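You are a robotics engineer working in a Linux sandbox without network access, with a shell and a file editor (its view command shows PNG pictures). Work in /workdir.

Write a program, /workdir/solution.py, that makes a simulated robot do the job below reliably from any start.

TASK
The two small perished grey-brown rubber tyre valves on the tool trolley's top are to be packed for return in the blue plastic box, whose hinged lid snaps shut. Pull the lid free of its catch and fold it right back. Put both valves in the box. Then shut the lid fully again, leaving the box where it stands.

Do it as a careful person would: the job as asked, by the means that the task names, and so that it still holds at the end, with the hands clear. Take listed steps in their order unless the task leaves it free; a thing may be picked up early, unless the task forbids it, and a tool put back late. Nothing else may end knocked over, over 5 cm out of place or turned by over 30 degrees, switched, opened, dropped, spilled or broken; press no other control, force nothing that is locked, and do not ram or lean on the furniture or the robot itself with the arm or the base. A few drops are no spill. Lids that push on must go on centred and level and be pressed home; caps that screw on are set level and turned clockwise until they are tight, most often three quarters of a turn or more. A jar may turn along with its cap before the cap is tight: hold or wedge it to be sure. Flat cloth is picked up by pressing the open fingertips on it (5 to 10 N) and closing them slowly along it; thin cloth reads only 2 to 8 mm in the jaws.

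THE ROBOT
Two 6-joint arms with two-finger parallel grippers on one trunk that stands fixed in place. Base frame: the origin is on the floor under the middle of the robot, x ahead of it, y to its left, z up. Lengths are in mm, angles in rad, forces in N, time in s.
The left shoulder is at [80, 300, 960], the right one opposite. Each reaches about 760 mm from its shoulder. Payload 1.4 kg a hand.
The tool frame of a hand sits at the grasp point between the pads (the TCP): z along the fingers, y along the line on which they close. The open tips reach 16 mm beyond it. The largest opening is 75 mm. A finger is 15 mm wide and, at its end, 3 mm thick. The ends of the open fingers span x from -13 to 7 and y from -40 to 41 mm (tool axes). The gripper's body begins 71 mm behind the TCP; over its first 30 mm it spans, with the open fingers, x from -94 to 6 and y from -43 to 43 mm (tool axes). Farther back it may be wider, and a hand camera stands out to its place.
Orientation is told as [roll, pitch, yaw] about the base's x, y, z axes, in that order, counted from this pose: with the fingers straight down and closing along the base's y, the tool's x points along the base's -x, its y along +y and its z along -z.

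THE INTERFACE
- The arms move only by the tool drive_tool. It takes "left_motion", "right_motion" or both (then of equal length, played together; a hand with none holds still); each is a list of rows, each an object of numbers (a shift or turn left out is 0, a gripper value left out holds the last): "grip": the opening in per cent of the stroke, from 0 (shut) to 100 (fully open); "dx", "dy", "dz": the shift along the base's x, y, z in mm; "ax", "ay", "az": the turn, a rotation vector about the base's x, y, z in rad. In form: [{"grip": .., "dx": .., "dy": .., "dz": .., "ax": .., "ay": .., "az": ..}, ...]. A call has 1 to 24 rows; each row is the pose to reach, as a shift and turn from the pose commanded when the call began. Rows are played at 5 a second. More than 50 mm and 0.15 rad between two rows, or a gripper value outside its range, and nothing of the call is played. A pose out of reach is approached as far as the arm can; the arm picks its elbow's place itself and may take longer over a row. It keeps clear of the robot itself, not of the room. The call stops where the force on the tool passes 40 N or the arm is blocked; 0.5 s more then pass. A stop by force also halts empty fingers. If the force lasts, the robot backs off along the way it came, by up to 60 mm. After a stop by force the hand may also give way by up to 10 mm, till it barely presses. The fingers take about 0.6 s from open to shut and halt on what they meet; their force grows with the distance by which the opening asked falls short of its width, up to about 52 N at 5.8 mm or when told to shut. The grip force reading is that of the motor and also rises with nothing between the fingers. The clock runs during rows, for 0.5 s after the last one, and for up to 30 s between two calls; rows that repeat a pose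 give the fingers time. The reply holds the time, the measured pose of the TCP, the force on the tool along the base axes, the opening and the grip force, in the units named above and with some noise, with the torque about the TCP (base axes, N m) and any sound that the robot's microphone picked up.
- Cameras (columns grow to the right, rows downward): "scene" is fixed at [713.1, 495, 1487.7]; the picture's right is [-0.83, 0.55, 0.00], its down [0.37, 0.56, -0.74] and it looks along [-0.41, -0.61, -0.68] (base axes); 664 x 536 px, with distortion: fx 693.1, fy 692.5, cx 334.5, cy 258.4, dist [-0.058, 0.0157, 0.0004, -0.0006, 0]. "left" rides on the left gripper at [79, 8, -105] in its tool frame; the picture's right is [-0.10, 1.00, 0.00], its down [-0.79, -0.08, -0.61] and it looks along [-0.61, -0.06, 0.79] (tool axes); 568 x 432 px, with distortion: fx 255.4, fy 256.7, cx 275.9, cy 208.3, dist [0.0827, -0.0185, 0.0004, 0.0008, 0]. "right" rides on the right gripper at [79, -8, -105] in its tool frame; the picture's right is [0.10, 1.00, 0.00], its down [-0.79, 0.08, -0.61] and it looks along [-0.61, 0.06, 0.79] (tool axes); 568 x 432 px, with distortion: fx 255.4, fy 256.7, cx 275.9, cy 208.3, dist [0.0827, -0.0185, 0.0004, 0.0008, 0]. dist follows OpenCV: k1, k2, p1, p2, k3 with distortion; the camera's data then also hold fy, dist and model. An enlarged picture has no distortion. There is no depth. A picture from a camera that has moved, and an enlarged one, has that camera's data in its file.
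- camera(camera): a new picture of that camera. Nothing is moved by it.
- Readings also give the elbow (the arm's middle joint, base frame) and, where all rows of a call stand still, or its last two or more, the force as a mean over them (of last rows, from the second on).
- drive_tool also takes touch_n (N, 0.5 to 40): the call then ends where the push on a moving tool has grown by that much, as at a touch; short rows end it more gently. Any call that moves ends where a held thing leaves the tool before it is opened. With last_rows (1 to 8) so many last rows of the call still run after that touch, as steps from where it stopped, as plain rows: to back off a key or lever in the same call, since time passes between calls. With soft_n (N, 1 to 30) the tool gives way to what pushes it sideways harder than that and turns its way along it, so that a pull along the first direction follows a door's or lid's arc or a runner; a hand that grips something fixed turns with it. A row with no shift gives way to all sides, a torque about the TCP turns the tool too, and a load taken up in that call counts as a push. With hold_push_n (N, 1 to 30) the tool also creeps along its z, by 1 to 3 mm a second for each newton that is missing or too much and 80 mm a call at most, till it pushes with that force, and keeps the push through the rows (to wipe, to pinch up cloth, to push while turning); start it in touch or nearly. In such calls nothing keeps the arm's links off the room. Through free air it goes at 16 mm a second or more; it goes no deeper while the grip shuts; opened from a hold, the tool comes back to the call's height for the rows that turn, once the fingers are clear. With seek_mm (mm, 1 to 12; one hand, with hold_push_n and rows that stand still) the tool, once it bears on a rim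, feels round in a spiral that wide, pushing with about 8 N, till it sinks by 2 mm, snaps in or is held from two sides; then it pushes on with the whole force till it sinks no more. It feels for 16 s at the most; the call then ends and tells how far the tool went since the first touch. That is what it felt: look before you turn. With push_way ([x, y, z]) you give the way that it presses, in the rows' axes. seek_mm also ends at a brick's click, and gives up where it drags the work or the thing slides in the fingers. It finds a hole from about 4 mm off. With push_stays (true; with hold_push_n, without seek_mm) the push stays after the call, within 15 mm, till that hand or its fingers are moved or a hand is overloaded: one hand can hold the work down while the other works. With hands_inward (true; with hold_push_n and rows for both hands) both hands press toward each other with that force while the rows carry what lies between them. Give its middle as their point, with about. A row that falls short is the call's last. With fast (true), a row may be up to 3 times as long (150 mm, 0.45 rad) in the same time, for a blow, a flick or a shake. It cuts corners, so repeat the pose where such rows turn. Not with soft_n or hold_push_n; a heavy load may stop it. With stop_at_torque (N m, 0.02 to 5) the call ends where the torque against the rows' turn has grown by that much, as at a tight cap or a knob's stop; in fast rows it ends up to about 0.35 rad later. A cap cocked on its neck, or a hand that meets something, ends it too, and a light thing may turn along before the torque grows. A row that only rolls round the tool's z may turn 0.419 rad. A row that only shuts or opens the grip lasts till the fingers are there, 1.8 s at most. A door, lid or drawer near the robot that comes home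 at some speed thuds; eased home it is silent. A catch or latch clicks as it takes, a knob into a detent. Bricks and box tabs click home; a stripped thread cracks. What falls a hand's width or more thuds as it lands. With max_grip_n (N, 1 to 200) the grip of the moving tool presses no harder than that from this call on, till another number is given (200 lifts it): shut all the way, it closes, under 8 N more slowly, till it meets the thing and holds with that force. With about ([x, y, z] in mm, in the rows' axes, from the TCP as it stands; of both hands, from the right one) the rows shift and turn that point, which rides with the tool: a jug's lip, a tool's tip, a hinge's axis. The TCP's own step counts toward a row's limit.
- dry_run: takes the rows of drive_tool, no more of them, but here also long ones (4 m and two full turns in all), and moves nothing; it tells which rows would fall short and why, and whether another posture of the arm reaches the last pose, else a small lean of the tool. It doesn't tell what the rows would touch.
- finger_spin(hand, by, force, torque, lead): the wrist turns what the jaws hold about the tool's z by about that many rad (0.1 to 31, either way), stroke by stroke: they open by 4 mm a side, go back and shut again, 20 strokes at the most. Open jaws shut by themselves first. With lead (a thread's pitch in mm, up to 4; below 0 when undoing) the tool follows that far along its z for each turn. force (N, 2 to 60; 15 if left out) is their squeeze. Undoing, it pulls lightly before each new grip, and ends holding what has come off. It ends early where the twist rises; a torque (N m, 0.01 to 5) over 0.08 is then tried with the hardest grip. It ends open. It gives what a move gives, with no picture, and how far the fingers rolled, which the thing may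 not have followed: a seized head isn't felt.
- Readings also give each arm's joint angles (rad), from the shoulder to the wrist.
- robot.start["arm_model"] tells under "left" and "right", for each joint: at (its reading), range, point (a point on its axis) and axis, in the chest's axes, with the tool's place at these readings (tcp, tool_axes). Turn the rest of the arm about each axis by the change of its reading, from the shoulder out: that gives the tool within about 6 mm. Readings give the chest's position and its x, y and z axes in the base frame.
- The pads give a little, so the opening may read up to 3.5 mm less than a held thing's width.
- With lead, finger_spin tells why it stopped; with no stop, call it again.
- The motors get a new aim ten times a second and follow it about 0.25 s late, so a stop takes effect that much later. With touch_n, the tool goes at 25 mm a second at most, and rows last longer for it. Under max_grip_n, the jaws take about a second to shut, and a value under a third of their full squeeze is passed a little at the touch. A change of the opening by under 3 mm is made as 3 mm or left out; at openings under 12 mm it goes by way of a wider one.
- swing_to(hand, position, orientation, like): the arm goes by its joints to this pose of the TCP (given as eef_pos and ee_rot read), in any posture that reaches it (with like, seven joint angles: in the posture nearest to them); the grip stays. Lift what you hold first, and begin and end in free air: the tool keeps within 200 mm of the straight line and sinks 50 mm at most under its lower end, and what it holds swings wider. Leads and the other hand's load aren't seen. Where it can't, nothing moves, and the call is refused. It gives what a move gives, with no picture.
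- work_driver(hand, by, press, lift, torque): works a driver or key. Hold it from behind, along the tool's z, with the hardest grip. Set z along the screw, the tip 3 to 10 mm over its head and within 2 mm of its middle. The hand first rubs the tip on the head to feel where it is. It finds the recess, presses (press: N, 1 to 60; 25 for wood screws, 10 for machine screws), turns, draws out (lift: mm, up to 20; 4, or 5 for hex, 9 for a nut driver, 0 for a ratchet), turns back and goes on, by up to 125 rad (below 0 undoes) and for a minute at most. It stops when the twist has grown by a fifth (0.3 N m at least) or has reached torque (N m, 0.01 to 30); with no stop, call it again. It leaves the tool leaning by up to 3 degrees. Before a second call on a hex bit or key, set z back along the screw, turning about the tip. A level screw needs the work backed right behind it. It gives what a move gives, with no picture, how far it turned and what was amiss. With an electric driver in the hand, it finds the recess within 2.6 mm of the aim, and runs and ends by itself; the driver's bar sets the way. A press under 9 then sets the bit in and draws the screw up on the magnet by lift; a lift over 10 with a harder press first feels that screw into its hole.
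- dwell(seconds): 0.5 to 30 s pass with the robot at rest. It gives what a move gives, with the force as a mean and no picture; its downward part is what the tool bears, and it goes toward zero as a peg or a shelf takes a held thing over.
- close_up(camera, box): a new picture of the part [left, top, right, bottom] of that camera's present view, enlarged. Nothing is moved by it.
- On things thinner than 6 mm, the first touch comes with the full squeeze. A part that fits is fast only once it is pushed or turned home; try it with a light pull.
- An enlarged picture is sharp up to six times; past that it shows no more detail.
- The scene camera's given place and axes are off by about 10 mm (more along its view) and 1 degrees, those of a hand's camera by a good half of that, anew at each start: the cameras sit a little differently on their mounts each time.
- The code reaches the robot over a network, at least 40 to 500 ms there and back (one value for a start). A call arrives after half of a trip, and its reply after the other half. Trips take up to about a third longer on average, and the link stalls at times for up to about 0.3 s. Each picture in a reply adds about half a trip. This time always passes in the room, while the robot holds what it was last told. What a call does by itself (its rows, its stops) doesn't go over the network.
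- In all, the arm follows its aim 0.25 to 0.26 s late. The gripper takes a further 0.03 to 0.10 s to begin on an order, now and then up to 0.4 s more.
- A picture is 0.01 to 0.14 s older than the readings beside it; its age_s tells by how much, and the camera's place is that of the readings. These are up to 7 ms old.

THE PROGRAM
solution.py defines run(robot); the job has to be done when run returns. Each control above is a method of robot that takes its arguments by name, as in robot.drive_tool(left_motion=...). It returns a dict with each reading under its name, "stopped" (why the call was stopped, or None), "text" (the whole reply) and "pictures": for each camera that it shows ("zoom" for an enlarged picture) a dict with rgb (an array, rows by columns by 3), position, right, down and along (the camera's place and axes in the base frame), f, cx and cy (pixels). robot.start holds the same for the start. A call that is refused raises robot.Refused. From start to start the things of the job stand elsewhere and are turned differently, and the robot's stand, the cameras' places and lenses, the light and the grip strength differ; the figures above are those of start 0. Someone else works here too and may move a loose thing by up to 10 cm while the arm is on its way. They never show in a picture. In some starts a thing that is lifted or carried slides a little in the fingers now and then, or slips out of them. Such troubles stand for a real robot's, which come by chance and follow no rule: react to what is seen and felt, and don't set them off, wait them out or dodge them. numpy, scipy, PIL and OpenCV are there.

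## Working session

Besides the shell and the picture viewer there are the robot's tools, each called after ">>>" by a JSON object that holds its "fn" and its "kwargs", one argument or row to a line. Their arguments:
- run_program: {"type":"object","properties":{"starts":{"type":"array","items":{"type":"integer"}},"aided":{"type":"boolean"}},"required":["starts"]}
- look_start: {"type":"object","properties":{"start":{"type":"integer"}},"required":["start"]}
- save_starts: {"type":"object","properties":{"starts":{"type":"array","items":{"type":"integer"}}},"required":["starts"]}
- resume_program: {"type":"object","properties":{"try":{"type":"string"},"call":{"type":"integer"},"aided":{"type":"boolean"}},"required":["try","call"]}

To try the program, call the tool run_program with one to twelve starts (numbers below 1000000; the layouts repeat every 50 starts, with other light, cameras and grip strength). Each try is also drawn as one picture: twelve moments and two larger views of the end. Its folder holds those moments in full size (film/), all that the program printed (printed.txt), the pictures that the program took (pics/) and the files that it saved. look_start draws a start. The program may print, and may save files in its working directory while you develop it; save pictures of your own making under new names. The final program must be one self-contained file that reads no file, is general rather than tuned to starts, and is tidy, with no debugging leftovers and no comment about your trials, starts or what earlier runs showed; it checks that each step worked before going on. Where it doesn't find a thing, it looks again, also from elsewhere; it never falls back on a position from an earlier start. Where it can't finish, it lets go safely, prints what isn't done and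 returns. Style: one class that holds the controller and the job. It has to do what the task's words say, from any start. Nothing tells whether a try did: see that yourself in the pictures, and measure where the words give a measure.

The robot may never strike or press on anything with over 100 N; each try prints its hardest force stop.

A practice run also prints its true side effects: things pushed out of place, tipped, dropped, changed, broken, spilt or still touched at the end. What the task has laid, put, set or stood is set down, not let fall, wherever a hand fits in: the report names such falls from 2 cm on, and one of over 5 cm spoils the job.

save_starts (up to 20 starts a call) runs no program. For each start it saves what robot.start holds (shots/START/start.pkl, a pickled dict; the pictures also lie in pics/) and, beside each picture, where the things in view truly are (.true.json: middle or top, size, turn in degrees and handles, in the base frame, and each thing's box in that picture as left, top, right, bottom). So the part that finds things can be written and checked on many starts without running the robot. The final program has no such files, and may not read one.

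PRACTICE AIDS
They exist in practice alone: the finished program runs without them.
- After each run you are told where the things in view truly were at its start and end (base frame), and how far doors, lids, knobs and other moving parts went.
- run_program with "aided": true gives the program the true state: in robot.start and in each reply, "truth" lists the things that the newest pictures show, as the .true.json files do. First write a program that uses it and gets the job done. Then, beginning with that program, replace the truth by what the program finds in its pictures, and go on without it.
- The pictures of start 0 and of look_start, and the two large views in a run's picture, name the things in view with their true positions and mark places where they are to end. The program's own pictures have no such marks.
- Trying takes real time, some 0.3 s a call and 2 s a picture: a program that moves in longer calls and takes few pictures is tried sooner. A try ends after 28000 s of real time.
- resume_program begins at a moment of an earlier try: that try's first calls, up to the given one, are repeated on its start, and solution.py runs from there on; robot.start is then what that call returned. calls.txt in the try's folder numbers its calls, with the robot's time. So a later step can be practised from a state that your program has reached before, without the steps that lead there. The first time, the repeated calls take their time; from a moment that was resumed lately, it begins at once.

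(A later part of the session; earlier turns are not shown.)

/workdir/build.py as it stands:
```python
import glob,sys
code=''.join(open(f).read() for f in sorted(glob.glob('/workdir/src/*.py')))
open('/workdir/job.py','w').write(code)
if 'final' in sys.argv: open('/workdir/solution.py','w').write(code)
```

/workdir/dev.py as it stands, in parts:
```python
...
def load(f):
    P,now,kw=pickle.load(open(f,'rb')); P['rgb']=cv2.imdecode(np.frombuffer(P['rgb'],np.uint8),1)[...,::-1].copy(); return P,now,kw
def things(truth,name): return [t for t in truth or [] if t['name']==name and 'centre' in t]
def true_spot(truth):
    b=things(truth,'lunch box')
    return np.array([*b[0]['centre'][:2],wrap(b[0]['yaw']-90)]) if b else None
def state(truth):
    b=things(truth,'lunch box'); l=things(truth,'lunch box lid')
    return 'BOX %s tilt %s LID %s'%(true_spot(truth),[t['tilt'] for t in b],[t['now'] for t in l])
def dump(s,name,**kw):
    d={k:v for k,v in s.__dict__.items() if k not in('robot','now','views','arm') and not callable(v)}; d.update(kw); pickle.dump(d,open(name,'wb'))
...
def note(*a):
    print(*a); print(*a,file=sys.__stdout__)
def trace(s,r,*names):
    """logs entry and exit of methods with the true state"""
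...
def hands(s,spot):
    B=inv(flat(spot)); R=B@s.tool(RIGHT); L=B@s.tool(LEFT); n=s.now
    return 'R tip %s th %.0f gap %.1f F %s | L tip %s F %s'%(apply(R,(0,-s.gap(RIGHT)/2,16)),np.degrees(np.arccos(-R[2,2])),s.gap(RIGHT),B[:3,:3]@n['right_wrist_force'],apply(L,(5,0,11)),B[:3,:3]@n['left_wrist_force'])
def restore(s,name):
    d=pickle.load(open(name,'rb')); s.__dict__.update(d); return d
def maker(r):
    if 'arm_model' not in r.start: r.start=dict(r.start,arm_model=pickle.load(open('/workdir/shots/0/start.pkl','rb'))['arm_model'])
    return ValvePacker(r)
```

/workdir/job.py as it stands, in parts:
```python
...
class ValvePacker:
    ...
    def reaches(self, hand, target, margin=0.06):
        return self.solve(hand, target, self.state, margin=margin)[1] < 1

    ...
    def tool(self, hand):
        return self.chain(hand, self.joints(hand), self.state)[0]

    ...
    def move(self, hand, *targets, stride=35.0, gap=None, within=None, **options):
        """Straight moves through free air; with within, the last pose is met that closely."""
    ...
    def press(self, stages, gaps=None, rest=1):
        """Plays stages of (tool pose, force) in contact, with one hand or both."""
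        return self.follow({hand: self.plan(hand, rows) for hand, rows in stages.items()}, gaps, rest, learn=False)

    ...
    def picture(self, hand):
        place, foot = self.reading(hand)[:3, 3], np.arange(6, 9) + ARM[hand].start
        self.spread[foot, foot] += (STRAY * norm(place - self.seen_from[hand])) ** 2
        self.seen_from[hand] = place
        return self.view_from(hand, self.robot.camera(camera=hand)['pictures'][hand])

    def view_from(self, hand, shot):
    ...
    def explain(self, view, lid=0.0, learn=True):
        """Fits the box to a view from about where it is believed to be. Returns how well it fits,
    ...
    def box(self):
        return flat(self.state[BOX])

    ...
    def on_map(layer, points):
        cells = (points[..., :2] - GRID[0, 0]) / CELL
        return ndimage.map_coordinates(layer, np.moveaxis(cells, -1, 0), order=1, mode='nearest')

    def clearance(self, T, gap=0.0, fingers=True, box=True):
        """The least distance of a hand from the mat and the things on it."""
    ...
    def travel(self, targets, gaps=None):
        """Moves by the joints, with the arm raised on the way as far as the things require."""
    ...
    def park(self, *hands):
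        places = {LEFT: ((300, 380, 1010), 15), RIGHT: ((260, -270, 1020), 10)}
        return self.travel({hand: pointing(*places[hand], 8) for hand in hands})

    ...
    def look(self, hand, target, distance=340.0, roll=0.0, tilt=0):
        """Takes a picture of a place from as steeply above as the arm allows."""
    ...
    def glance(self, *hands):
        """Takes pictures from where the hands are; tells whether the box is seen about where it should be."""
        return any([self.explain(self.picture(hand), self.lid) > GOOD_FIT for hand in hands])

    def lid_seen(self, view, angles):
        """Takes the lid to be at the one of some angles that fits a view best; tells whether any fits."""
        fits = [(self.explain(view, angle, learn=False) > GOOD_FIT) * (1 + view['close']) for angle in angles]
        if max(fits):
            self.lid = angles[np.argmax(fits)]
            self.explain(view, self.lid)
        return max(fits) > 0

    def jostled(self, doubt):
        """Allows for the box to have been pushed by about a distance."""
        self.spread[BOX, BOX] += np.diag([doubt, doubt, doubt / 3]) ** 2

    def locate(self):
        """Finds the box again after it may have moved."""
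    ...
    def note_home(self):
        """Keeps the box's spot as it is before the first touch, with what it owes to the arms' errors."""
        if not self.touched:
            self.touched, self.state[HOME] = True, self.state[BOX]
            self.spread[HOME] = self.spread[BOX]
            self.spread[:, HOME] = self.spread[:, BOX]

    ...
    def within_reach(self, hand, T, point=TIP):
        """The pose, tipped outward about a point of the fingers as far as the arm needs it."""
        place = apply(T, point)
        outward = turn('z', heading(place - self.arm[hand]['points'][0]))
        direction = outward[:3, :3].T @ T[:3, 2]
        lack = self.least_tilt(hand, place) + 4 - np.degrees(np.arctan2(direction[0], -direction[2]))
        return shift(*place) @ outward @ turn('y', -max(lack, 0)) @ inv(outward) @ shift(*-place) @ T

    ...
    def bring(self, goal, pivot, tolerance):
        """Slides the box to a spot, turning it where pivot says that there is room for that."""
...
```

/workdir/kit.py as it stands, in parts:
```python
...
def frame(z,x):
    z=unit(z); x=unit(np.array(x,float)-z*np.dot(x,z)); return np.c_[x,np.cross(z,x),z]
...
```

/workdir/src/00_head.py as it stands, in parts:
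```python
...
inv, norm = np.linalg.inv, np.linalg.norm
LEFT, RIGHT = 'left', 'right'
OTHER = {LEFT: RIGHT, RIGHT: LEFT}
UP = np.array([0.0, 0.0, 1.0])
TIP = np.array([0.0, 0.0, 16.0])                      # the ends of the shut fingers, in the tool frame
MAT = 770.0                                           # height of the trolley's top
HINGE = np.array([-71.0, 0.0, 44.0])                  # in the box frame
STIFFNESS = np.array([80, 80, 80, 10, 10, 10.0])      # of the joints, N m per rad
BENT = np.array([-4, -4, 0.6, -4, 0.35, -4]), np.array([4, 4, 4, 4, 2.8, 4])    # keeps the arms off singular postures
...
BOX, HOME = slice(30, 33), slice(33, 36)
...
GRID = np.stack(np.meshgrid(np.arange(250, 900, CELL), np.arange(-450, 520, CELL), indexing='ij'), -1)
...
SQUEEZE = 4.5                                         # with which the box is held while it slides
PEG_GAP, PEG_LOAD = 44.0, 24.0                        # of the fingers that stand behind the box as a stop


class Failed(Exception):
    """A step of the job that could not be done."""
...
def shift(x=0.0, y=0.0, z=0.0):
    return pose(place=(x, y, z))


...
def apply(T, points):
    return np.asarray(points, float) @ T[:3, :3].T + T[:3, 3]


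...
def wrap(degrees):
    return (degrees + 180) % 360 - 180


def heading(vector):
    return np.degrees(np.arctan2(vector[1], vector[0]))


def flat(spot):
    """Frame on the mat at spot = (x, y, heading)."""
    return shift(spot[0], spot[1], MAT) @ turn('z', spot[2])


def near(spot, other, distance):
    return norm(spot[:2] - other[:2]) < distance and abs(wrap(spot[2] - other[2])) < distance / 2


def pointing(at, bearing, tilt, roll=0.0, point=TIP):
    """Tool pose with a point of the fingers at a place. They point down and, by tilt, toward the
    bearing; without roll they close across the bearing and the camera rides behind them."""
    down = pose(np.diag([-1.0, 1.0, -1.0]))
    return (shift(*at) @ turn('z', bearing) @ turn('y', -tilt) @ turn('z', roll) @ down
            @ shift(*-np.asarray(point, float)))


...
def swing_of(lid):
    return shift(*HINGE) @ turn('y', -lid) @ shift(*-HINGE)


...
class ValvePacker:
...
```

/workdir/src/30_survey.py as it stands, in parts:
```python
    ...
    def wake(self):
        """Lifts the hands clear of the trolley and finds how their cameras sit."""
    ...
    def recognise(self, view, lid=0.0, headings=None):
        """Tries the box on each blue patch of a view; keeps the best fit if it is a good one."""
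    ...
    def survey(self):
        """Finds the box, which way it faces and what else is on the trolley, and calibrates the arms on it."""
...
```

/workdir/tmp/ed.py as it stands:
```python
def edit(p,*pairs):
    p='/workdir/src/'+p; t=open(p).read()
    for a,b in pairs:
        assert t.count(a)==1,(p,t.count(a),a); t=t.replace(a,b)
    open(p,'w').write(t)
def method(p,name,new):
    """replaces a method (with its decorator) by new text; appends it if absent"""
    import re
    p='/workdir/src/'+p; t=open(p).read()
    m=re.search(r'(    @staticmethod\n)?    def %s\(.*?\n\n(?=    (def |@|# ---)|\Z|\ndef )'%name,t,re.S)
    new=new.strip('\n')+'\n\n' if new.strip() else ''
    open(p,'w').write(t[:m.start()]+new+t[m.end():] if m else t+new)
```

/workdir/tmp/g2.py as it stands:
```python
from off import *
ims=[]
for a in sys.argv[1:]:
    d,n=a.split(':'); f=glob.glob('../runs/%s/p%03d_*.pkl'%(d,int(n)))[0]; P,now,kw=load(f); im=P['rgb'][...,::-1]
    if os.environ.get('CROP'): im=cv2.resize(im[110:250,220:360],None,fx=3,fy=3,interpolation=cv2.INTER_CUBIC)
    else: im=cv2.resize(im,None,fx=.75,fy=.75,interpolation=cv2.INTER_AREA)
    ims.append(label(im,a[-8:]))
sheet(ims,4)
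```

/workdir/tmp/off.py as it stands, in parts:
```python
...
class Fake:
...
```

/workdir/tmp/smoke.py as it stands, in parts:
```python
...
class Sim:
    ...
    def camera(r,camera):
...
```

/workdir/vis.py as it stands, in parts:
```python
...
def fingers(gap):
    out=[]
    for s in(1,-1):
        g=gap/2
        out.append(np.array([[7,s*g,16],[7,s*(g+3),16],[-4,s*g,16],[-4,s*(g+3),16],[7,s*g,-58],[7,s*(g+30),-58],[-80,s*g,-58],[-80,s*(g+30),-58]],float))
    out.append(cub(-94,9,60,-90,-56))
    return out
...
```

```bash
cd /workdir; cat > src/50_lid.py <<'E'
    # ------------------------------------------------------------------ the lid

    def peg(self, spot, x=-70.0, z=-4.0):
        """Pose of the left hand that stands on the mat behind the box as a stop for it."""
        T = self.within_reach(LEFT, pointing(apply(flat(spot), (x, 0, z)), spot[2], 18, 180, PEG_TIP), PEG_TIP)
        return shift(z=abs(T[2, 1]) * (PEG_GAP / 2 + 3)) @ T

    def pry(self, spot, x, z, tilt):
        """Pose of the right hand that points at the box's front, with one finger over the other."""
        return pointing(apply(flat(spot), (x, 0, z)), spot[2] + 180, tilt, -90)

    def under_tab(self, spot, angle):
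        """Pose of the right hand whose upper finger lifts the lid by its tab. It aims ever deeper,
        so as to stay under the tab."""
        inward, depth = np.interp(angle, (10, 45, 84), (2, 12, 16)), np.interp(angle, (55, 84), (0, 14))
        place = apply(flat(spot) @ swing_of(angle), UNDER_TAB + (-inward, 0, depth))
        return pointing(place, spot[2] + np.interp(angle, (35, 80), (180, 160)), np.interp(angle, (5, 18), (74, 86)),
                        -90, TIP + (0, PRY_GAP / 2 + 1.5, 0))

    def under_lid(self, spot, angle):
        """Pose of the right hand on whose shut fingers the lid rests at an angle."""
        place = apply(flat(spot) @ swing_of(angle), (42, 0, 42 + 27 * np.tan(np.radians(np.clip(angle, 8, 48) - 8))))
        return pointing(place, spot[2] + np.interp(angle, (20, 60), (180, 165)), np.interp(angle, (5, 15), (78, 84)), -90)

    def behind_lid(self, spot, angle):
        """Pose of the left hand whose shut fingers touch the lid's outside at an angle."""
        place = apply(flat(spot) @ swing_of(angle), (30, 0, 75))
        return self.within_reach(LEFT, pointing(place, spot[2], 38, 90))

    def can_work(self, spot, margin):
        """Whether both hands can get at a box that stands at this spot."""
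        tips = apply(flat(spot), [(-77, -25, 0), (-77, 25, 0), (-90, 0, 0)])
        poses = [(LEFT, self.peg(spot)), (LEFT, self.behind_lid(spot, 115)), (RIGHT, self.under_tab(spot, 84)),
                 (RIGHT, self.pry(spot, 100, 38, 70)), (RIGHT, self.pry(spot, 40, PRY_HEIGHT, 88))]
        return self.on_map(self.off_low, tips).min() > 12 and abs(poses[0][1][2, 1]) < 0.4 - margin and all(
            self.clearance(T, fingers=False, box=False) > -4 and self.reaches(hand, T, margin) for hand, T in poses)

    def work_spot(self):
        """The nearest spot at which the box has room to be turned and the hands can open it."""
        now, places = self.state[BOX], GRID[::2, ::2].reshape(-1, 2)
        room = self.on_map(self.off_low, places)
        costs = norm(places - now[:2], axis=1) + 8 * np.maximum(128 - room, 0)
        for index in np.argsort(np.where(room > 80, costs, np.inf))[:min(400, (room > 80).sum())]:
            for facing in (-108, -116, -124):
                if self.can_work(np.r_[places[index], facing], 0.12):
                    return np.r_[places[index], facing]
        raise Failed('there is no room to open the box')

    def present_box(self):
        """Turns the box's tab toward the right hand, unless it is within reach as it stands."""
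        for _ in range(3):
            if abs(wrap(self.state[BOX][2] + 111)) < 17 and self.can_work(self.state[BOX], 0.04):
                return
            spot = self.work_spot()
            self.bring(spot, spot[:2], 16)
        raise Failed('the box could not be turned within reach of the hands')

    def stand_peg(self):
        """Puts the left fingertips on the mat behind the box and the right ones before its front."""
        for _ in range(3):
            spot = self.state[BOX].copy()
            self.travel({LEFT: self.peg(spot, -96, 56), RIGHT: self.pry(spot, 120, 65, 60)}, {LEFT: PEG_GAP, RIGHT: 0})
            if not self.glance(LEFT, RIGHT):
                self.locate()
            elif near(self.state[BOX], spot, 14):
                break
        else:
            raise Failed('the hands could not be placed at the box')
        self.note_home()
        spot = self.state[BOX].copy()
        if not self.move(LEFT, self.peg(spot, -75.5, 10), stride=20, within=2):
            raise Failed('the left hand was stopped behind the box')
        self.press({LEFT: [(self.peg(spot, -68.5, -6), -force * UP) for force in np.linspace(0, PEG_LOAD, 6)]})
        self.jostled(3)
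        return self.tool(LEFT)

    def tuck(self):
        """Brings the shut right fingertips to the box's wall, just under the tab."""
        self.move(RIGHT, self.pry(self.state[BOX], 107, 37, 70), self.pry(self.state[BOX], 91, 37, 70), stride=20, gap=0)
        self.glance(RIGHT)
        spot = self.state[BOX].copy()
        self.move(RIGHT, self.pry(spot, 78, 37, 70), stride=6, within=1.5)
        way = (73, 37), (69, 37), (65, 38), (62, 40), (59, 43), (56, 46)
        self.press({RIGHT: [(self.pry(spot, x, z, 71), np.zeros(3)) for x, z in way]})
        return spot

    def tips(self, spot):
        """Where the middle of the right fingertips is in the box frame."""
        return apply(inv(flat(spot)) @ self.tool(RIGHT), TIP)

    def lean(self, spot, peg, steps, gap=0.0):
        """Pushes the box against the peg with the right fingertips, in steps of
        (retreat, height, tilt, force). The push aims at the hinge, where the peg bears."""
        front, (x, _, height) = flat(spot)[:3, 0], self.tips(spot)
        rows = {LEFT: [], RIGHT: []}
        for back, z, tilt, force in steps:
            slope = (min(height - gap / 3, z) - 41) / 143
            rows[RIGHT].append((self.pry(spot, x + back, z, tilt), -force * (front + slope * UP)))
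            rows[LEFT].append((peg, (2 + 0.45 * force) * front - PEG_LOAD * UP))
        return self.press(rows, {RIGHT: gap}, rest=2)

    def spring_catch(self, spot, peg, push):
        """The box is too light to stay down when its tab is pulled. So it is pressed against the peg,
        a little tipped, for the lower finger to hold its wall while the upper one lifts the tab."""
        done = all(self.lean(spot, peg, [step]) for step in ((0, 44, 74, 3), (-2, 52, 78, 6), (-3, 66, 84, 7)))
        z, lack = PRY_HEIGHT + 10, 0.0
        for wanted in (6, 7, 18, push, push):
            aim, force = z, wanted + lack
            done = done and self.lean(spot, peg, [(0, aim, 90, force)])
            z += 0.5 * (PRY_HEIGHT - self.tips(spot)[2])
            lack = np.clip(lack + 0.7 * (wanted - flat(spot)[:3, 0] @ self.now['right_wrist_force']), 0, 9)
        done = done and self.lean(spot, peg, [(0, aim - 4, 90, force)], PRY_GAP)
        down = (1, 70, 87, 22), (2, 63, 84, 14), (4, 56, 81, 8), (6, 50, 78, 5), (8, 45, 75, 3), (9, 43, 74, 3)
        return done and self.lean(spot, peg, down, PRY_GAP)

    def lift_peg(self, spot, peg):
        here = apply(inv(flat(spot)) @ self.tool(LEFT), PEG_TIP)
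        way = (4, 10), (12, 36), (22, 66), (34, 96), (54, 120), (80, 140), (105, 160)
        self.press({LEFT: [(peg, -force * UP) for force in (12, 0)]
                    + [(self.peg(spot, here[0] - back, up), np.zeros(3)) for back, up in way]})

    def fold(self, spot, angles, push=0.0):
        rows = [(self.under_tab(spot, angle), -push * flat(spot)[:3, 0]) for angle in angles]
        return self.press({RIGHT: rows})

    def lower_lid(self):
        """Tips the lid forward with the left hand and lets it down on the right hand's fingers."""
        spot = self.state[BOX].copy()
        self.travel({LEFT: shift(z=60) @ self.behind_lid(spot, 118), RIGHT: self.pry(spot, 70, 150, 80)}, {LEFT: 0, RIGHT: 0})
        self.move(RIGHT, self.under_lid(spot, 52))
        self.move(LEFT, *[self.behind_lid(spot, angle) for angle in (118, 110, 102, 94, 86, 80, 74, 70, 66, 62)])
        self.move(LEFT, shift(z=50) @ self.behind_lid(spot, 80))
        self.move(RIGHT, *[self.under_lid(spot, angle) for angle in (44, 36, 28, 20, 14, 9, 6)], self.pry(spot, 60, 53, 78),
                  self.pry(spot, 80, 52, 78), self.pry(spot, 110, 60, 72), stride=12)

    def thumb(self, hand, height):
        """Pose of a hand whose shut fingers point down at the lid, near its front."""
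        place = apply(self.box(), (46, 0, height))
        return self.within_reach(hand, pointing(place, heading(place - self.arm[hand]['points'][0]), 0))

E
cd tmp; python - <<'E'
from ed import *
edit('00_head.py',("PEG_GAP, PEG_LOAD = 44.0, 24.0                        # of the fingers that stand behind the box as a stop",
"""PEG_GAP, PEG_LOAD = 44.0, 24.0                        # of the fingers that stand behind the box as a stop
PEG_TIP = TIP + (5, 0, 0)
PRY_GAP, PRY_HEIGHT = 24.0, 73.0                      # of the fingers that part the lid from the box"""),
("STIFFNESS =","UNDER_TAB = np.array([69.4, 0.0, 45.5])\nSTIFFNESS ="))
E
cd ..; python build.py; sed -i 's|apply(R,(0,-s.gap(RIGHT)/2,16))|apply(R,TIP)|; s|apply(L,(5,0,11))|apply(L,PEG_TIP)|' dev.py
cat >> dev.py <<'E'
lid=lambda r:(things(r.truth,'lunch box lid') or [dict(now=-99)])[0]['now']
def watch(s,r,*names):
    """logs both hands after each of these methods"""
    for nm in names:
        def wrapf(f,nm=nm):
            def g(*a,**k):
                out=f(*a,**k); print(r.n,nm,np.round(a[2][-1]).tolist() if nm=='lean' else '',out if isinstance(out,bool) else '',hands(s,s.state[BOX]),state(r.truth)); return out
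            return g
        setattr(s,nm,wrapf(getattr(s,nm)))
E
cat > solution.py <<'E'
import sys; sys.path.insert(0,'/workdir')
from dev import *
@logged
def run(r):
    s=maker(r); d=restore(s,'/workdir/runs/043_start78/s1.pkl'); s.tilts={}
    watch(s,r,'lean','tuck','fold','lift_peg')
    s.present_box(); peg=s.stand_peg(); spot=s.tuck(); s.spring_catch(spot,peg,31); r.camera(camera='right'); note('lid',lid(r),r.n)
    if lid(r)<1: return
    up=apply(inv(flat(spot))@s.tool(RIGHT),TIP+(0,PRY_GAP/2+1.5,0)); dx=up[0]-(HINGE[0]+np.sqrt(140.4**2-(up[2]-44)**2)); print('dx',dx,up)
    spot=spot+np.r_[flat(spot)[:2,0]*dx,0]; s.state[BOX]=spot; s.jostled(5)
    s.fold(spot,(6,8,10,12,14),2); r.camera(camera='right'); dump(s,'s3.pkl',call=r.n,pegT=peg,spot=spot)
    s.lift_peg(spot,peg)
    for A in((17,20,24,28),(33,38,44,50),(56,62,68),(74,79,84)): s.fold(spot,A); r.camera(camera='right')
    s.lid=105; s.move(RIGHT,s.pry(spot,60,170,80)); s.jostled(12); s.park(RIGHT)
    v=s.look(LEFT,apply(s.box(),(0,0,40)),380); print('seen',s.lid_seen(v,(105,0,2.6)),s.lid,s.state[BOX],state(r.truth)); dump(s,'s4.pkl',call=r.n); print('s4',r.n)
    watch(s,r,'move')
    s.lower_lid(); r.camera(camera='right')
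E
```

```text
(no output)
```

>>> {"fn": "resume_program", "kwargs": {
  "try": "043_start78",
  "call": 58,
  "aided": true
}}

```text
start 78: the program ran to its end; ended at 190 s after 43 calls; force stops 0; side effects: lunch box was pushed out of place; picture: runs/050_start78/film.png
truly, at the start (base frame, mm): lunch box lid middle [525.0, 114.0, 837.0], turned to -0.0 degrees (shut 0.0, open 105.0); perished snap-in valve middle [473.0, -150.0, 779.0], turned -133.0 degrees; perished snap-in valve middle [473.0, -199.0, 779.0], turned -172.0 degrees; leak finder bottle middle [470.0, -295.0, 865.0], turned -110.0 degrees; lunch box middle [525.0, 117.0, 791.0], turned 5.0 degrees; paste brush middle [593.0, -123.0, 778.0], turned -98.0 degrees; sockets drawer middle [438.0, -5.0, 676.0], slid to 0.0 (shut 0.0, open 349.0); spanners drawer middle [438.0, -5.0, 601.0], slid to 0.0 (shut 0.0, open 349.0); long tyre lever middle [690.0, -5.0, 777.0], turned -88.0 degrees
truly, at the end (base frame, mm): lunch box lid middle [518.0, 169.0, 840.0], turned to 2.6 degrees (shut 0.0, open 105.0); perished snap-in valve middle [473.0, -150.0, 779.0], turned -133.0 degrees; lunch box top [519.0, 170.0, 774.0], turned -11.0 degrees; perished snap-in valve middle [473.0, -199.0, 779.0], turned -172.0 degrees; lunch box middle [519.0, 170.0, 792.0], turned -11.0 degrees; sockets drawer middle [438.0, -5.0, 676.0], slid to 0.0 (shut 0.0, open 349.0); paste brush middle [593.0, -123.0, 778.0], turned -98.0 degrees; long tyre lever middle [690.0, -5.0, 777.0], turned -88.0 degrees; spanners drawer middle [438.0, -5.0, 601.0], slid to 0.0 (shut 0.0, open 349.0); leak finder bottle middle [470.0, -295.0, 865.0], turned -110.0 degrees; valves drawer middle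 [431.0, -5.0, 510.0], slid to 0.0 (shut 0.0, open 349.0); fitting trolley middle [523.0, -5.0, 395.0], turned -90.0 degrees; found parts drawer middle [712.0, 574.0, 1081.0], slid to 0.0 (shut 0.0, open 120.0); green air seal drawer middle [712.0, 574.0, 1147.0], slid to -0.0 (shut 0.0, open 120.0)
truly, parts that move: lunch box lid turns from 0 (shut) to 105 (open) degrees: -0 at the start, -0 to 70.4 on the way, 2.6 at the end; sockets drawer slides from 0 (shut) to 349 (open) mm: 0 at the start, 0 to 0 on the way, 0 at the end; spanners drawer slides from 0 (shut) to 349 (open) mm: 0 at the start, 0 to 0 on the way, 0 at the end; found parts drawer slides from 0 (shut) to 120 (open) mm: 0 at the start, 0 to 0 on the way, 0 at the end; green air seal drawer slides from 0 (shut) to 120 (open) mm: -0 at the start, -0 to -0 on the way, -0 at the end; purple hub ring drawer slides from 0 (shut) to 120 (open) mm: 0 at the start, 0 to 0 on the way, 0 at the end; old nuts drawer slides from 0 (shut) to 120 (open) mm: 0 at the start, 0 to 0 on the way, 0 at the end; black wheel nut drawer slides from 0 (shut) to 120 (open) mm: 0 at the start, 0 to 0 on the way, 0 at the end
lid 2.6 22
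```

```bash
cd /workdir; sed 's/R tip//; s/gap 0.0//; s/\.0,/,/g' runs/050_start78/log.txt | cut -c1-190
```

```text
11 tuck    [59.5 -1.3 40.1] th 70  F [ 3.3 -1.7 -0.3] | L tip [-74.  -10.4  -5.3] F [-1.5 -0.3 25.8] BOX [ 512.  136. -101.] tilt [0] LID [-0.0]
12 lean [0, 44, 74, 3] True  [57.4  3.2 48.8] th 74  F [2.3 0.7 1.8] | L tip [-72.2 -14.7  -4.3] F [-3.3 -1.2 24.6] BOX [ 513.  136. -100.] tilt [4] LID [0.0]
13 lean [-2, 52, 78, 6] True  [52.4  2.3 57.8] th 79  F [ 6.1 -0.6  2.6] | L tip [-71.9 -15.5  -5.2] F [-3.7 -0.8 26.2] BOX [ 514.  138. -100.] tilt [8] LID [-0.0]
14 lean [-3, 66, 84, 7] True  [49.   2.3 63.8] th 84  F [ 8.3 -0.3  2.3] | L tip [-72.  -14.3  -4. ] F [-4.5  1.4 24. ] BOX [ 514.  140. -100.] tilt [10] LID [-0.0]
15 lean [0, 83, 90, 6.0] True  [48.8  1.1 69.7] th 88  F [ 6.2 -2.3  1.5] | L tip [-72.  -15.8  -4.5] F [-4.4  2.5 22.8] BOX [ 513.  139. -101.] tilt [13] LID [-0.0]
16 lean [0, 85, 90, 7.0] True  [48.5  1.4 70.3] th 88  F [ 4.3  3.7 -3. ] | L tip [-72.1 -14.4  -4. ] F [-3.6  1.  23.6] BOX [ 513.  139. -100.] tilt [13] LID [-0.0]
17 lean [0, 86, 90, 20.0] True  [44.7  2.3 69.5] th 88  F [15.4  1.5  0.5] | L tip [-69.  -15.8  -4.1] F [-10.8   2.5  22.4] BOX [515. 141. -99.] tilt [13] LID [-0.0]
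18 lean [0, 88, 90, 35.0] True  [42.1  0.3 68.1] th 88  F [27.8  3.6  3.2] | L tip [-64.9 -15.6  -2.8] F [-17.8  -2.3  22. ] BOX [515. 141. -99.] tilt [12] LID [-0.0]
19 lean [0, 90, 90, 37.0] True  [41.3  0.3 69.3] th 88  F [32.6  2.1  3. ] | L tip [-64.5 -16.   -2.9] F [-20.1  -1.7  21.7] BOX [515. 141. -99.] tilt [12] LID [-0.0]
20 lean [0, 86, 90, 37.0] True  [38.6  2.  77.3] th 88 gap 23.7 F [34.   0.3  4. ] | L tip [-66.3 -15.9  -3.1] F [-20.6  -1.3  21.2] BOX [516. 143. -98.] tilt [14] LID [5.8]
21 lean [9, 43, 74, 3] True  [52.2  3.4 48.5] th 75 gap 24.0 F [ 1.8  4.3 -3. ] | L tip [-76.7 -14.4  -3.7] F [-4.6 -1.7 24.6] BOX [514. 142. -99.] tilt [6] LID [2.6]
lid 2.6 22
dx -19.537787543044743 [48.8  3.3 61.6]
23 fold  True  [67.4  1.6 65.2] th 82 gap 24.0 F [ 5.2 -1.   2.6] | L tip [-56.  -14.2  -4. ] F [-3.7 -0.1 23.9] BOX [ 514.  141. -100.] tilt [7] LID [7.8]
25 lift_peg    [63.8 -3.5 65.4] th 82 gap 24.0 F [ 3.3 -2.4  2.6] | L tip [-162.1    2.4  168.4] F [-2.4  5.5  1.1] BOX [ 513.  149. -102.] tilt [0] LID [14.6]
26 fold  True  [51.8 -2.4 80.5] th 85 gap 24.0 F [ 1.  -0.6 -3. ] | L tip [-162.1    2.5  168.4] F [-2.3  5.   1.4] BOX [ 514.  155. -102.] tilt [0] LID [20.4]
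28 fold  True  [ 12.8   1.2 126.2] th 85 gap 24.0 F [-1.3  4.2 -3.1] | L tip [-162.1    2.5  168.4] F [-2.6  4.2  0.5] BOX [ 518.  167. -101.] tilt [0] LID [42.2]
30 fold  True  [-29.3  -3.4 140.9] th 85 gap 24.0 F [-0.6  1.5 -3.6] | L tip [-162.2    2.4  168.4] F [-2.3  5.9  1. ] BOX [ 519.  172. -102.] tilt [0] LID [55.5]
32 fold  True  [-71.3  -1.  152.2] th 85 gap 24.0 F [ 5.  -3.2  2.7] | L tip [-162.2    2.5  168.4] F [-2.4  5.4  1.6] BOX [ 519.  172. -102.] tilt [0] LID [70.4]
seen False 105 [518.5 146.4 258.2] BOX [ 519.  172. -102.] tilt [0] LID [70.4]
s4 37
39 move  True  [-19.6  -0.8 148. ] th 84  F [ 5.3 -4.2  0.4] | L tip [-151.1    0.   173.3] F [ 3.5 -6.8 -2.3] BOX [ 519.  172. -102.] tilt [0] LID [70.4]
40 move  True  [-19.5  -1.2 146.9] th 84  F [ 4.7 -3.   1.9] | L tip [-54.   -5.7 147.3] F [-3.5  2.1  1.6] BOX [ 519.  171. -102.] tilt [0] LID [51.2]
41 move  True  [-18.8  -0.3 146.3] th 84  F [ 4.9 -4.2  3.1] | L tip [-82.5  -2.9 179.5] F [  7.2 -13.9  -5.8] BOX [ 519.  171. -102.] tilt [0] LID [51.1]
42 move  True  [109.2  -3.6  58.4] th 72  F [-3.1  3.6 -3.4] | L tip [-82.7  -2.3 178.2] F [ 4.1 -8.5 -3. ] BOX [ 519.  170. -101.] tilt [0] LID [2.6]
```

```bash
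cd /workdir/tmp; python g2.py 050_start78:{22,24,27,29,31,33,37,43}
```

```text
(no output)
```

View /workdir/tmp/m.png

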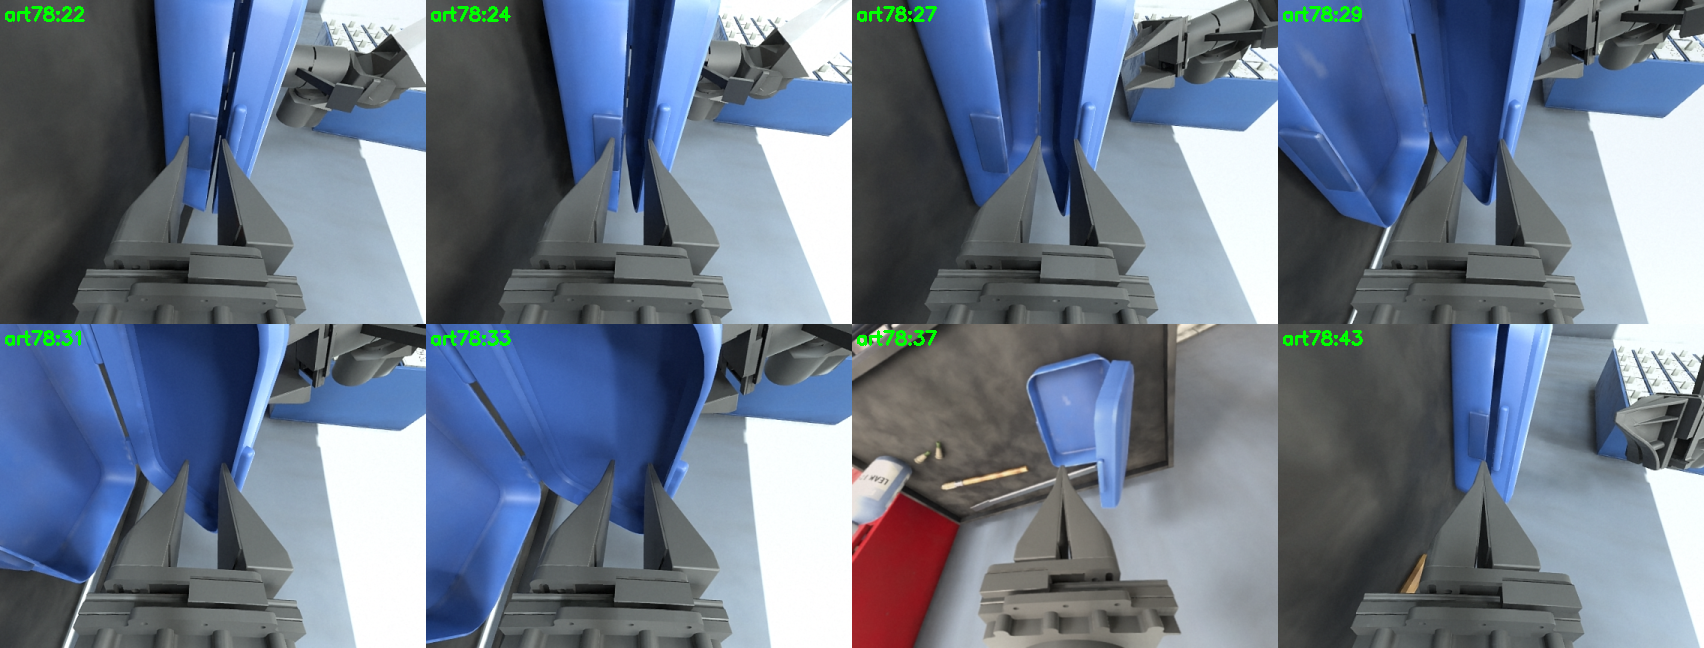

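```bash
cd /workdir/tmp; cat > r3.py <<'E'
from off import *
def get(a,S):
    d,n=a.split(':'); f=glob.glob('../runs/%s/p%03d_*.pkl'%(d,int(n)))[0]; P,now,kw=load(f)
    s=ValvePacker(Fake(0)); restore(s,'../runs/'+S); s.now.update(now); return s,s.view_from(kw['camera'],P),now
if __name__=='__main__':
  for a in '050_start78:27 050_start78:24 050_start78:22 050_start78:43 047_start78:21 047_start78:25 049_start78:22 049_start78:24 048_start78:37'.split():
    s,v,now=get(a,'050_start78/s3.pkl'); s.state[BOX]=true_spot(now['truth'])+(0,4,0); s.jostled(5); out=[]
    for ang in(0,2.6,6,9,12,15,18,21,24):
        q=s.explain(v,ang,learn=False); out.append('%.2f/%.2f'%(q,v['close']))
    print(a,state(now['truth'])[-22:],*out)
  s,v,now=get('050_start78:37','050_start78/s3.pkl'); s.jostled(15)
  for ang in(0,2.6,55,62,70,78,85,105):
    t=time.time(); q=s.explain(v,ang,learn=False); print(ang,'%.2f/%.2f'%(q,v['close']),end='; ')
  print(time.time()-t)
E
python r3.py
```

```text
050_start78:27 .] tilt [0] LID [20.4] 0.69/0.59 0.70/0.58 0.72/0.57 0.75/0.66 0.78/0.70 0.82/0.67 0.85/0.68 0.91/0.81 0.93/0.87
050_start78:24 0.] tilt [7] LID [7.8] 0.79/0.76 0.79/0.78 0.78/0.77 0.80/0.77 0.85/0.83 0.90/0.95 0.89/0.95 0.79/0.77 0.77/0.77
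050_start78:22 9.] tilt [6] LID [2.6] 0.77/0.70 0.80/0.70 0.90/0.77 0.91/0.88 0.82/0.70 0.76/0.70 0.72/0.70 0.69/0.70 0.65/0.70
050_start78:43 1.] tilt [0] LID [2.6] 0.97/0.88 0.99/0.92 0.99/0.93 0.74/0.47 0.64/0.47 0.59/0.47 0.55/0.47 0.52/0.47 0.49/0.47
047_start78:21 ] tilt [17] LID [-0.0] 0.14/0.00 0.14/0.00 0.15/0.00 0.16/0.00 0.18/0.18 0.20/0.18 0.22/0.20 0.19/0.00 0.18/0.00
047_start78:25 .] tilt [24] LID [0.0] 0.07/0.00 0.07/0.00 0.07/0.00 0.09/0.00 0.10/0.00 0.10/0.00 0.11/0.00 0.12/0.09 0.11/0.00
049_start78:22 .] tilt [14] LID [0.0] 0.21/0.00 0.22/0.00 0.24/0.00 0.27/0.24 0.30/0.23 0.32/0.23 0.28/0.00 0.27/0.00 0.26/0.00
049_start78:24 .] tilt [15] LID [0.0] 0.18/0.02 0.19/0.02 0.20/0.02 0.20/0.01 0.22/0.23 0.24/0.23 0.21/0.00 0.20/0.00 0.19/0.00
048_start78:37 .] tilt [0] LID [-0.0] 0.99/1.00 0.99/1.00 0.99/0.96 0.68/0.63 0.62/0.63 0.56/0.64 0.51/0.64 0.49/0.63 0.48/0.63
0 0.61/0.25; 2.6 0.62/0.20; 55 0.77/0.32; 62 0.82/0.48; 70 0.94/0.82; 78 0.71/0.25; 85 0.64/0.25; 105 0.44/0.44; 0.06114482879638672
```

```bash
cd /workdir/tmp; python - <<'E'
from ed import *
method('50_lid.py','under_tab','''    def under_tab(self, spot, angle):
        """Pose of the right hand whose upper finger lifts the lid by its tab. It aims ever farther
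        in, so as not to lose the tab."""
        lead = np.interp(angle, (10, 45, 70, 88), (2, 7, 12, 24)), 0, np.interp(angle, (45, 88), (0, 6))
        place = apply(flat(spot), apply(swing_of(angle), UNDER_TAB) - lead)
        return pointing(place, spot[2] + np.interp(angle, (35, 80), (180, 160)), np.interp(angle, (5, 18), (74, 86)),
                        -90, TIP + (0, PRY_GAP / 2 + 1.5, 0))
''')
edit('50_lid.py',("self.under_tab(spot, 84)),","self.under_tab(spot, 78)),"))
s=open('../src/50_lid.py').read()
s=s[:s.index('    def lift_peg')]+'''    def lift_peg(self, spot, peg):
        x = apply(inv(flat(spot)) @ self.tool(LEFT), PEG_TIP)[0]
        way = (4, 10), (12, 36), (22, 66), (32, 100), (42, 135), (52, 170), (62, 205), (70, 235)
        self.press({LEFT: [(peg, -force * UP) for force in (12, 0)]
                    + [(self.peg(spot, x - back, up), np.zeros(3)) for back, up in way]})

    def follow_tab(self, spot, angles, push=0.0):
        return self.press({RIGHT: [(self.under_tab(spot, angle), -push * flat(spot)[:3, 0]) for angle in angles]})

    def raise_lid(self, push):
        """Frees the lid of its catch and, if it is seen to have come free, folds it back."""
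        peg = self.stand_peg()
        spot = self.tuck()
        sprung = self.spring_catch(spot, peg, push)
        if sprung:
            x, _, z = apply(inv(flat(spot)) @ self.tool(RIGHT), TIP + (0, PRY_GAP / 2 + 1.5, 0)) - HINGE
            spot[:2] += flat(spot)[:2, 0] * (x + 3 - np.sqrt(norm(UNDER_TAB - HINGE) ** 2 - z ** 2))
            self.state[BOX] = spot
            self.jostled(5)
            self.follow_tab(spot, (7, 9, 11, 13, 15), 1.5)
            view = self.picture(RIGHT)
            sprung = max(self.explain(view, angle, learn=False) for angle in (12, 15, 18, 21)) > 0.78
            if not sprung:
                self.follow_tab(spot, (11, 7, 4, 2))
        if sprung:
            self.lift_peg(spot, peg)
            self.follow_tab(spot, np.r_[18:45:3, 45:90:4.3])
            self.move(RIGHT, self.pry(spot, 50, 165, 80))
        else:
            self.move(RIGHT, self.pry(spot, 85, 40, 70), self.pry(spot, 120, 65, 60), stride=15)
            self.lift_peg(spot, peg)
        self.jostled(15)

    def tip_lid_back(self):
        """Pushes a lid that stands about upright over to its stop."""
        spot = self.state[BOX].copy()
        poses = [self.within_reach(LEFT, pointing(apply(flat(spot), (x, 0, z)), spot[2] + 180, 0, -90))
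                 for x, z in ((40, 230), (40, 145), (-85, 160), (-20, 230))]
        self.travel({LEFT: poses[0]}, {LEFT: 0})
        self.move(LEFT, *poses[1:], stride=14)
        self.jostled(8)

    def open_lid(self):
        for push in (31, 34, 35, 35):
            if self.lid < 50:
                self.present_box()
                self.raise_lid(push)
                self.locate(LID_RESTS)
            if 50 < self.lid < WIDE_OPEN:
                self.tip_lid_back()
                self.locate(LID_RESTS)
            if self.lid == WIDE_OPEN:
                return
        raise Failed('the lid could not be opened')

    def lower_lid(self):
        """Tips the lid forward with the left hand and lets it down on the right hand's fingers."""
        spot = self.state[BOX].copy()
        self.travel({LEFT: shift(z=70) @ self.behind_lid(spot, 118), RIGHT: self.pry(spot, 80, 150, 80)}, {LEFT: 0, RIGHT: 0})
        self.move(RIGHT, self.under_lid(spot, 52))
        self.move(LEFT, *[self.behind_lid(spot, angle) for angle in (118, 111, 104, 97, 90, 84, 78, 73, 68, 64, 60, 57)],
                  shift(z=30) @ self.behind_lid(spot, 75), shift(z=90) @ self.behind_lid(spot, 75), stride=20)
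        self.move(RIGHT, *[self.under_lid(spot, angle) for angle in (44, 36, 28, 20, 14, 9, 6)], self.pry(spot, 60, 53, 78),
                  self.pry(spot, 80, 52, 78), self.pry(spot, 110, 60, 72), stride=12)
        self.jostled(8)

    def thumb(self, height):
        """Pose of the left hand whose shut fingers point down at the lid, near its front."""
        place = apply(self.box(), (46, 0, height))
        return self.within_reach(LEFT, pointing(place, heading(place - self.arm[LEFT]['points'][0]), 0))

    def press_lid(self):
        """Presses the lid down ever harder until its catch is heard; tells whether it was."""
        self.travel({LEFT: self.thumb(125)}, {LEFT: 0})
        self.move(LEFT, self.thumb(82), stride=12)
        for force in (8, 16, 24, 30, 35):
            pressed = self.press({LEFT: [(self.thumb(72), -share * force * UP) for share in (0.8, 1)]})
            clicked = 'click' in self.now['text']
            if clicked or not pressed:
                break
        self.press({LEFT: [(self.thumb(height), -lighter * UP) for height, lighter in ((72, 4), (85, 0), (105, 0), (135, 0))]})
        self.jostled(4)
        return clicked

'''
open('../src/50_lid.py','w').write(s)
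edit('00_head.py',("UNDER_TAB =","WIDE_OPEN, AJAR = 105.0, 2.6                          # the lid at its stop, and lying on its catch\nLID_RESTS = (WIDE_OPEN, 0.0, AJAR, 60.0, 66.0, 72.0, 78.0, 85.0)\nUNDER_TAB ="))
method('30_survey.py','locate','''    def locate(self, angles=None):
        """Finds the box again after it may have moved, and at which of some angles its lid is."""
        angles = angles or (self.lid,)
        self.lid = WIDE_OPEN if WIDE_OPEN in angles else self.lid
        for hand, roll in ((LEFT, 0), (LEFT, -70), (RIGHT, 0), (LEFT, 60)):
            self.park(OTHER[hand])
            view = self.look(hand, apply(self.box(), (0, 0, 40)), 380, roll)
            if self.lid_seen(view, angles) or (
                    any(self.recognise(view, angle, [self.state[BOX][2]]) for angle in angles) and self.lid_seen(view, angles)):
                return view
        raise Failed('the box is no longer to be seen')
''')
E
cd ..; python build.py; cat > solution.py <<'E'
import sys; sys.path.insert(0,'/workdir')
from dev import *
@logged
def run(r):
    s=maker(r); trace(s,r,'survey','slide','locate','work_spot','present_box','stand_peg','raise_lid','tip_lid_back','lower_lid','press_lid')
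    watch(s,r,'lean','tuck','follow_tab','lift_peg')
    s.wake(); s.survey(); dump(s,'s0.pkl',call=r.n); s.open_lid(); dump(s,'s4.pkl',call=r.n); note('open',r.n,state(r.truth))
    s.park(LEFT); r.tag='V'
    for roll,tilt in((0,0),(-60,0),(60,0)): s.look(RIGHT,(520,-120,MAT),330,roll,tilt)
    r.tag=''
    s.lower_lid(); s.glance(RIGHT); s.lid=AJAR; s.park(RIGHT); s.locate(LID_RESTS); c=s.press_lid(); s.locate(LID_RESTS); note('click',c,s.lid,state(r.truth))
    s.bring(s.state[HOME].copy(),s.work_spot()[:2],12); s.park(LEFT,RIGHT)
E
cat tmp/smoke.py | head -50
```

```text
"""runs solution.py against a kinematic stand-in: catches coding errors only"""
from off import *
import gc,runpy,job
class Sim:
    Refused=RuntimeError
    def __init__(r,n):
        r.start=Fake(n).start; r.k=ValvePacker(r); r.now={k:v for k,v in r.start.items() if k not in('pictures','arm_model')}; r.k.now=r.now
        r.all=[t for f in glob.glob(f'/workdir/shots/{n}/pics/*.true.json') for t in json.load(open(f))['things']]; r.spot=true_spot(r.all)
        r.valves=[np.array(p) for p in sorted({tuple(t['centre'][:2]) for t in things(r.all,'perished snap-in valve')})]; r.t=r.valves[-1]+(50,145)
        r.mount={h:r.k.view_from(h,r.start['pictures'][h])['mount'] for h in(LEFT,RIGHT)}; r.start=dict(r.start,truth=r.all); r.now['clock']=0; r.s=None; r.held=None
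    def ctl(r):
        if r.s is None: r.s=[o for o in gc.get_objects() if type(o).__name__=='ValvePacker' and o is not r.k][-1]
        return r.s
    def reply(r,**k): return dict(r.now,stopped=None,text='',truth=r.all,**k)
    def dwell(r,seconds): return r.reply()
    def drive_tool(r,left_motion=None,right_motion=None,**kw):
        text=''
        for h,rows in((LEFT,left_motion),(RIGHT,right_motion)):
            if not rows: continue
            assert len(rows)<=24; A=r.k.reading(h); last=A; q=r.k.joints(h)
            for row in rows:
                T=moved(A,np.array([row.get(k,0) for k in('dx','dy','dz','ax','ay','az')])); e=twist(last,T); last=T
                assert norm(e[:3])<=50 and norm(e[3:])<=.15,e
                q,miss=r.k.solve(h,T,None,q,0)
                if miss>3: print('   short',h,round(miss))
            r.now[h+'_eef_pos']=T[:3,3]; r.now[h+'_ee_rot']=Rotation.from_matrix(T[:3,:3]@np.diag([-1,1,-1.])).as_euler('xyz'); r.now[h+'_joint angles']=np.insert(q,2,0)
            if 'grip' in row:
                assert 0<=row['grip']<=100; g=row['grip']*.75; tip=apply(T,(0,0,9))
                if h==RIGHT:
                    if r.held is None and g<5 and r.now[h+'_finger_gap']>20: r.held=next((i for i,v in enumerate(r.valves) if norm(tip-(*v,MAT+8))<25),None)
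                    if r.held is not None and g>16: r.valves[r.held]=tip[:2]; r.held=None
                    if r.held is not None: g=13
                r.now[h+'_finger_gap']=g
            r.now['clock']+=len(rows)*.2
        return r.reply()
    def camera(r,camera):
        s=r.ctl(); k=r.k; P=dict(r.start['pictures'][camera]); E=k.reading(camera)@r.mount[camera]
        P.update(position=E[:3,3],right=E[:3,0],down=E[:3,1],along=E[:3,2]); v=k.view_from(camera,P); im=np.full(P['rgb'].shape,170,np.uint8)
        xy=k.on_plane(v,np.argwhere(np.ones(im.shape[:2]))[:,::-1],0)[:,:2].reshape(*im.shape[:2],2); im[(abs(xy-r.t)<(212,347)).all(2)]=50
        if s.touched and np.diag(s.spread)[BOX].max()>100: r.spot=s.state[BOX].copy()
        im[k.box_pixels(v,flat(r.spot),s.lid or 0)]=(90,135,220)
        for i,p in enumerate(r.valves):
            if i==r.held or (beside_box(apply(inv(flat(r.spot)),(*p,0)))<0 and (s.lid or 0)<90): continue
            im[k.cover(v,[apply(flat((*p,40))@turn('z',90),rod(0,8,8,(-14,18)))])]=(140,128,105); im[k.cover(v,[apply(flat((*p,40))@turn('z',90),rod(0,8,4,(-26,-14)))])]=(70,95,50)
        P['rgb']=cv2.GaussianBlur(im,(0,0),.6); return dict(pictures={camera:P},text='',truth=r.all)
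os.makedirs('/workdir/tmp/smoke',exist_ok=True); os.chdir('/workdir/tmp/smoke')
runpy.run_path('/workdir/solution.py')['run'](Sim(int(sys.argv[1])))
```

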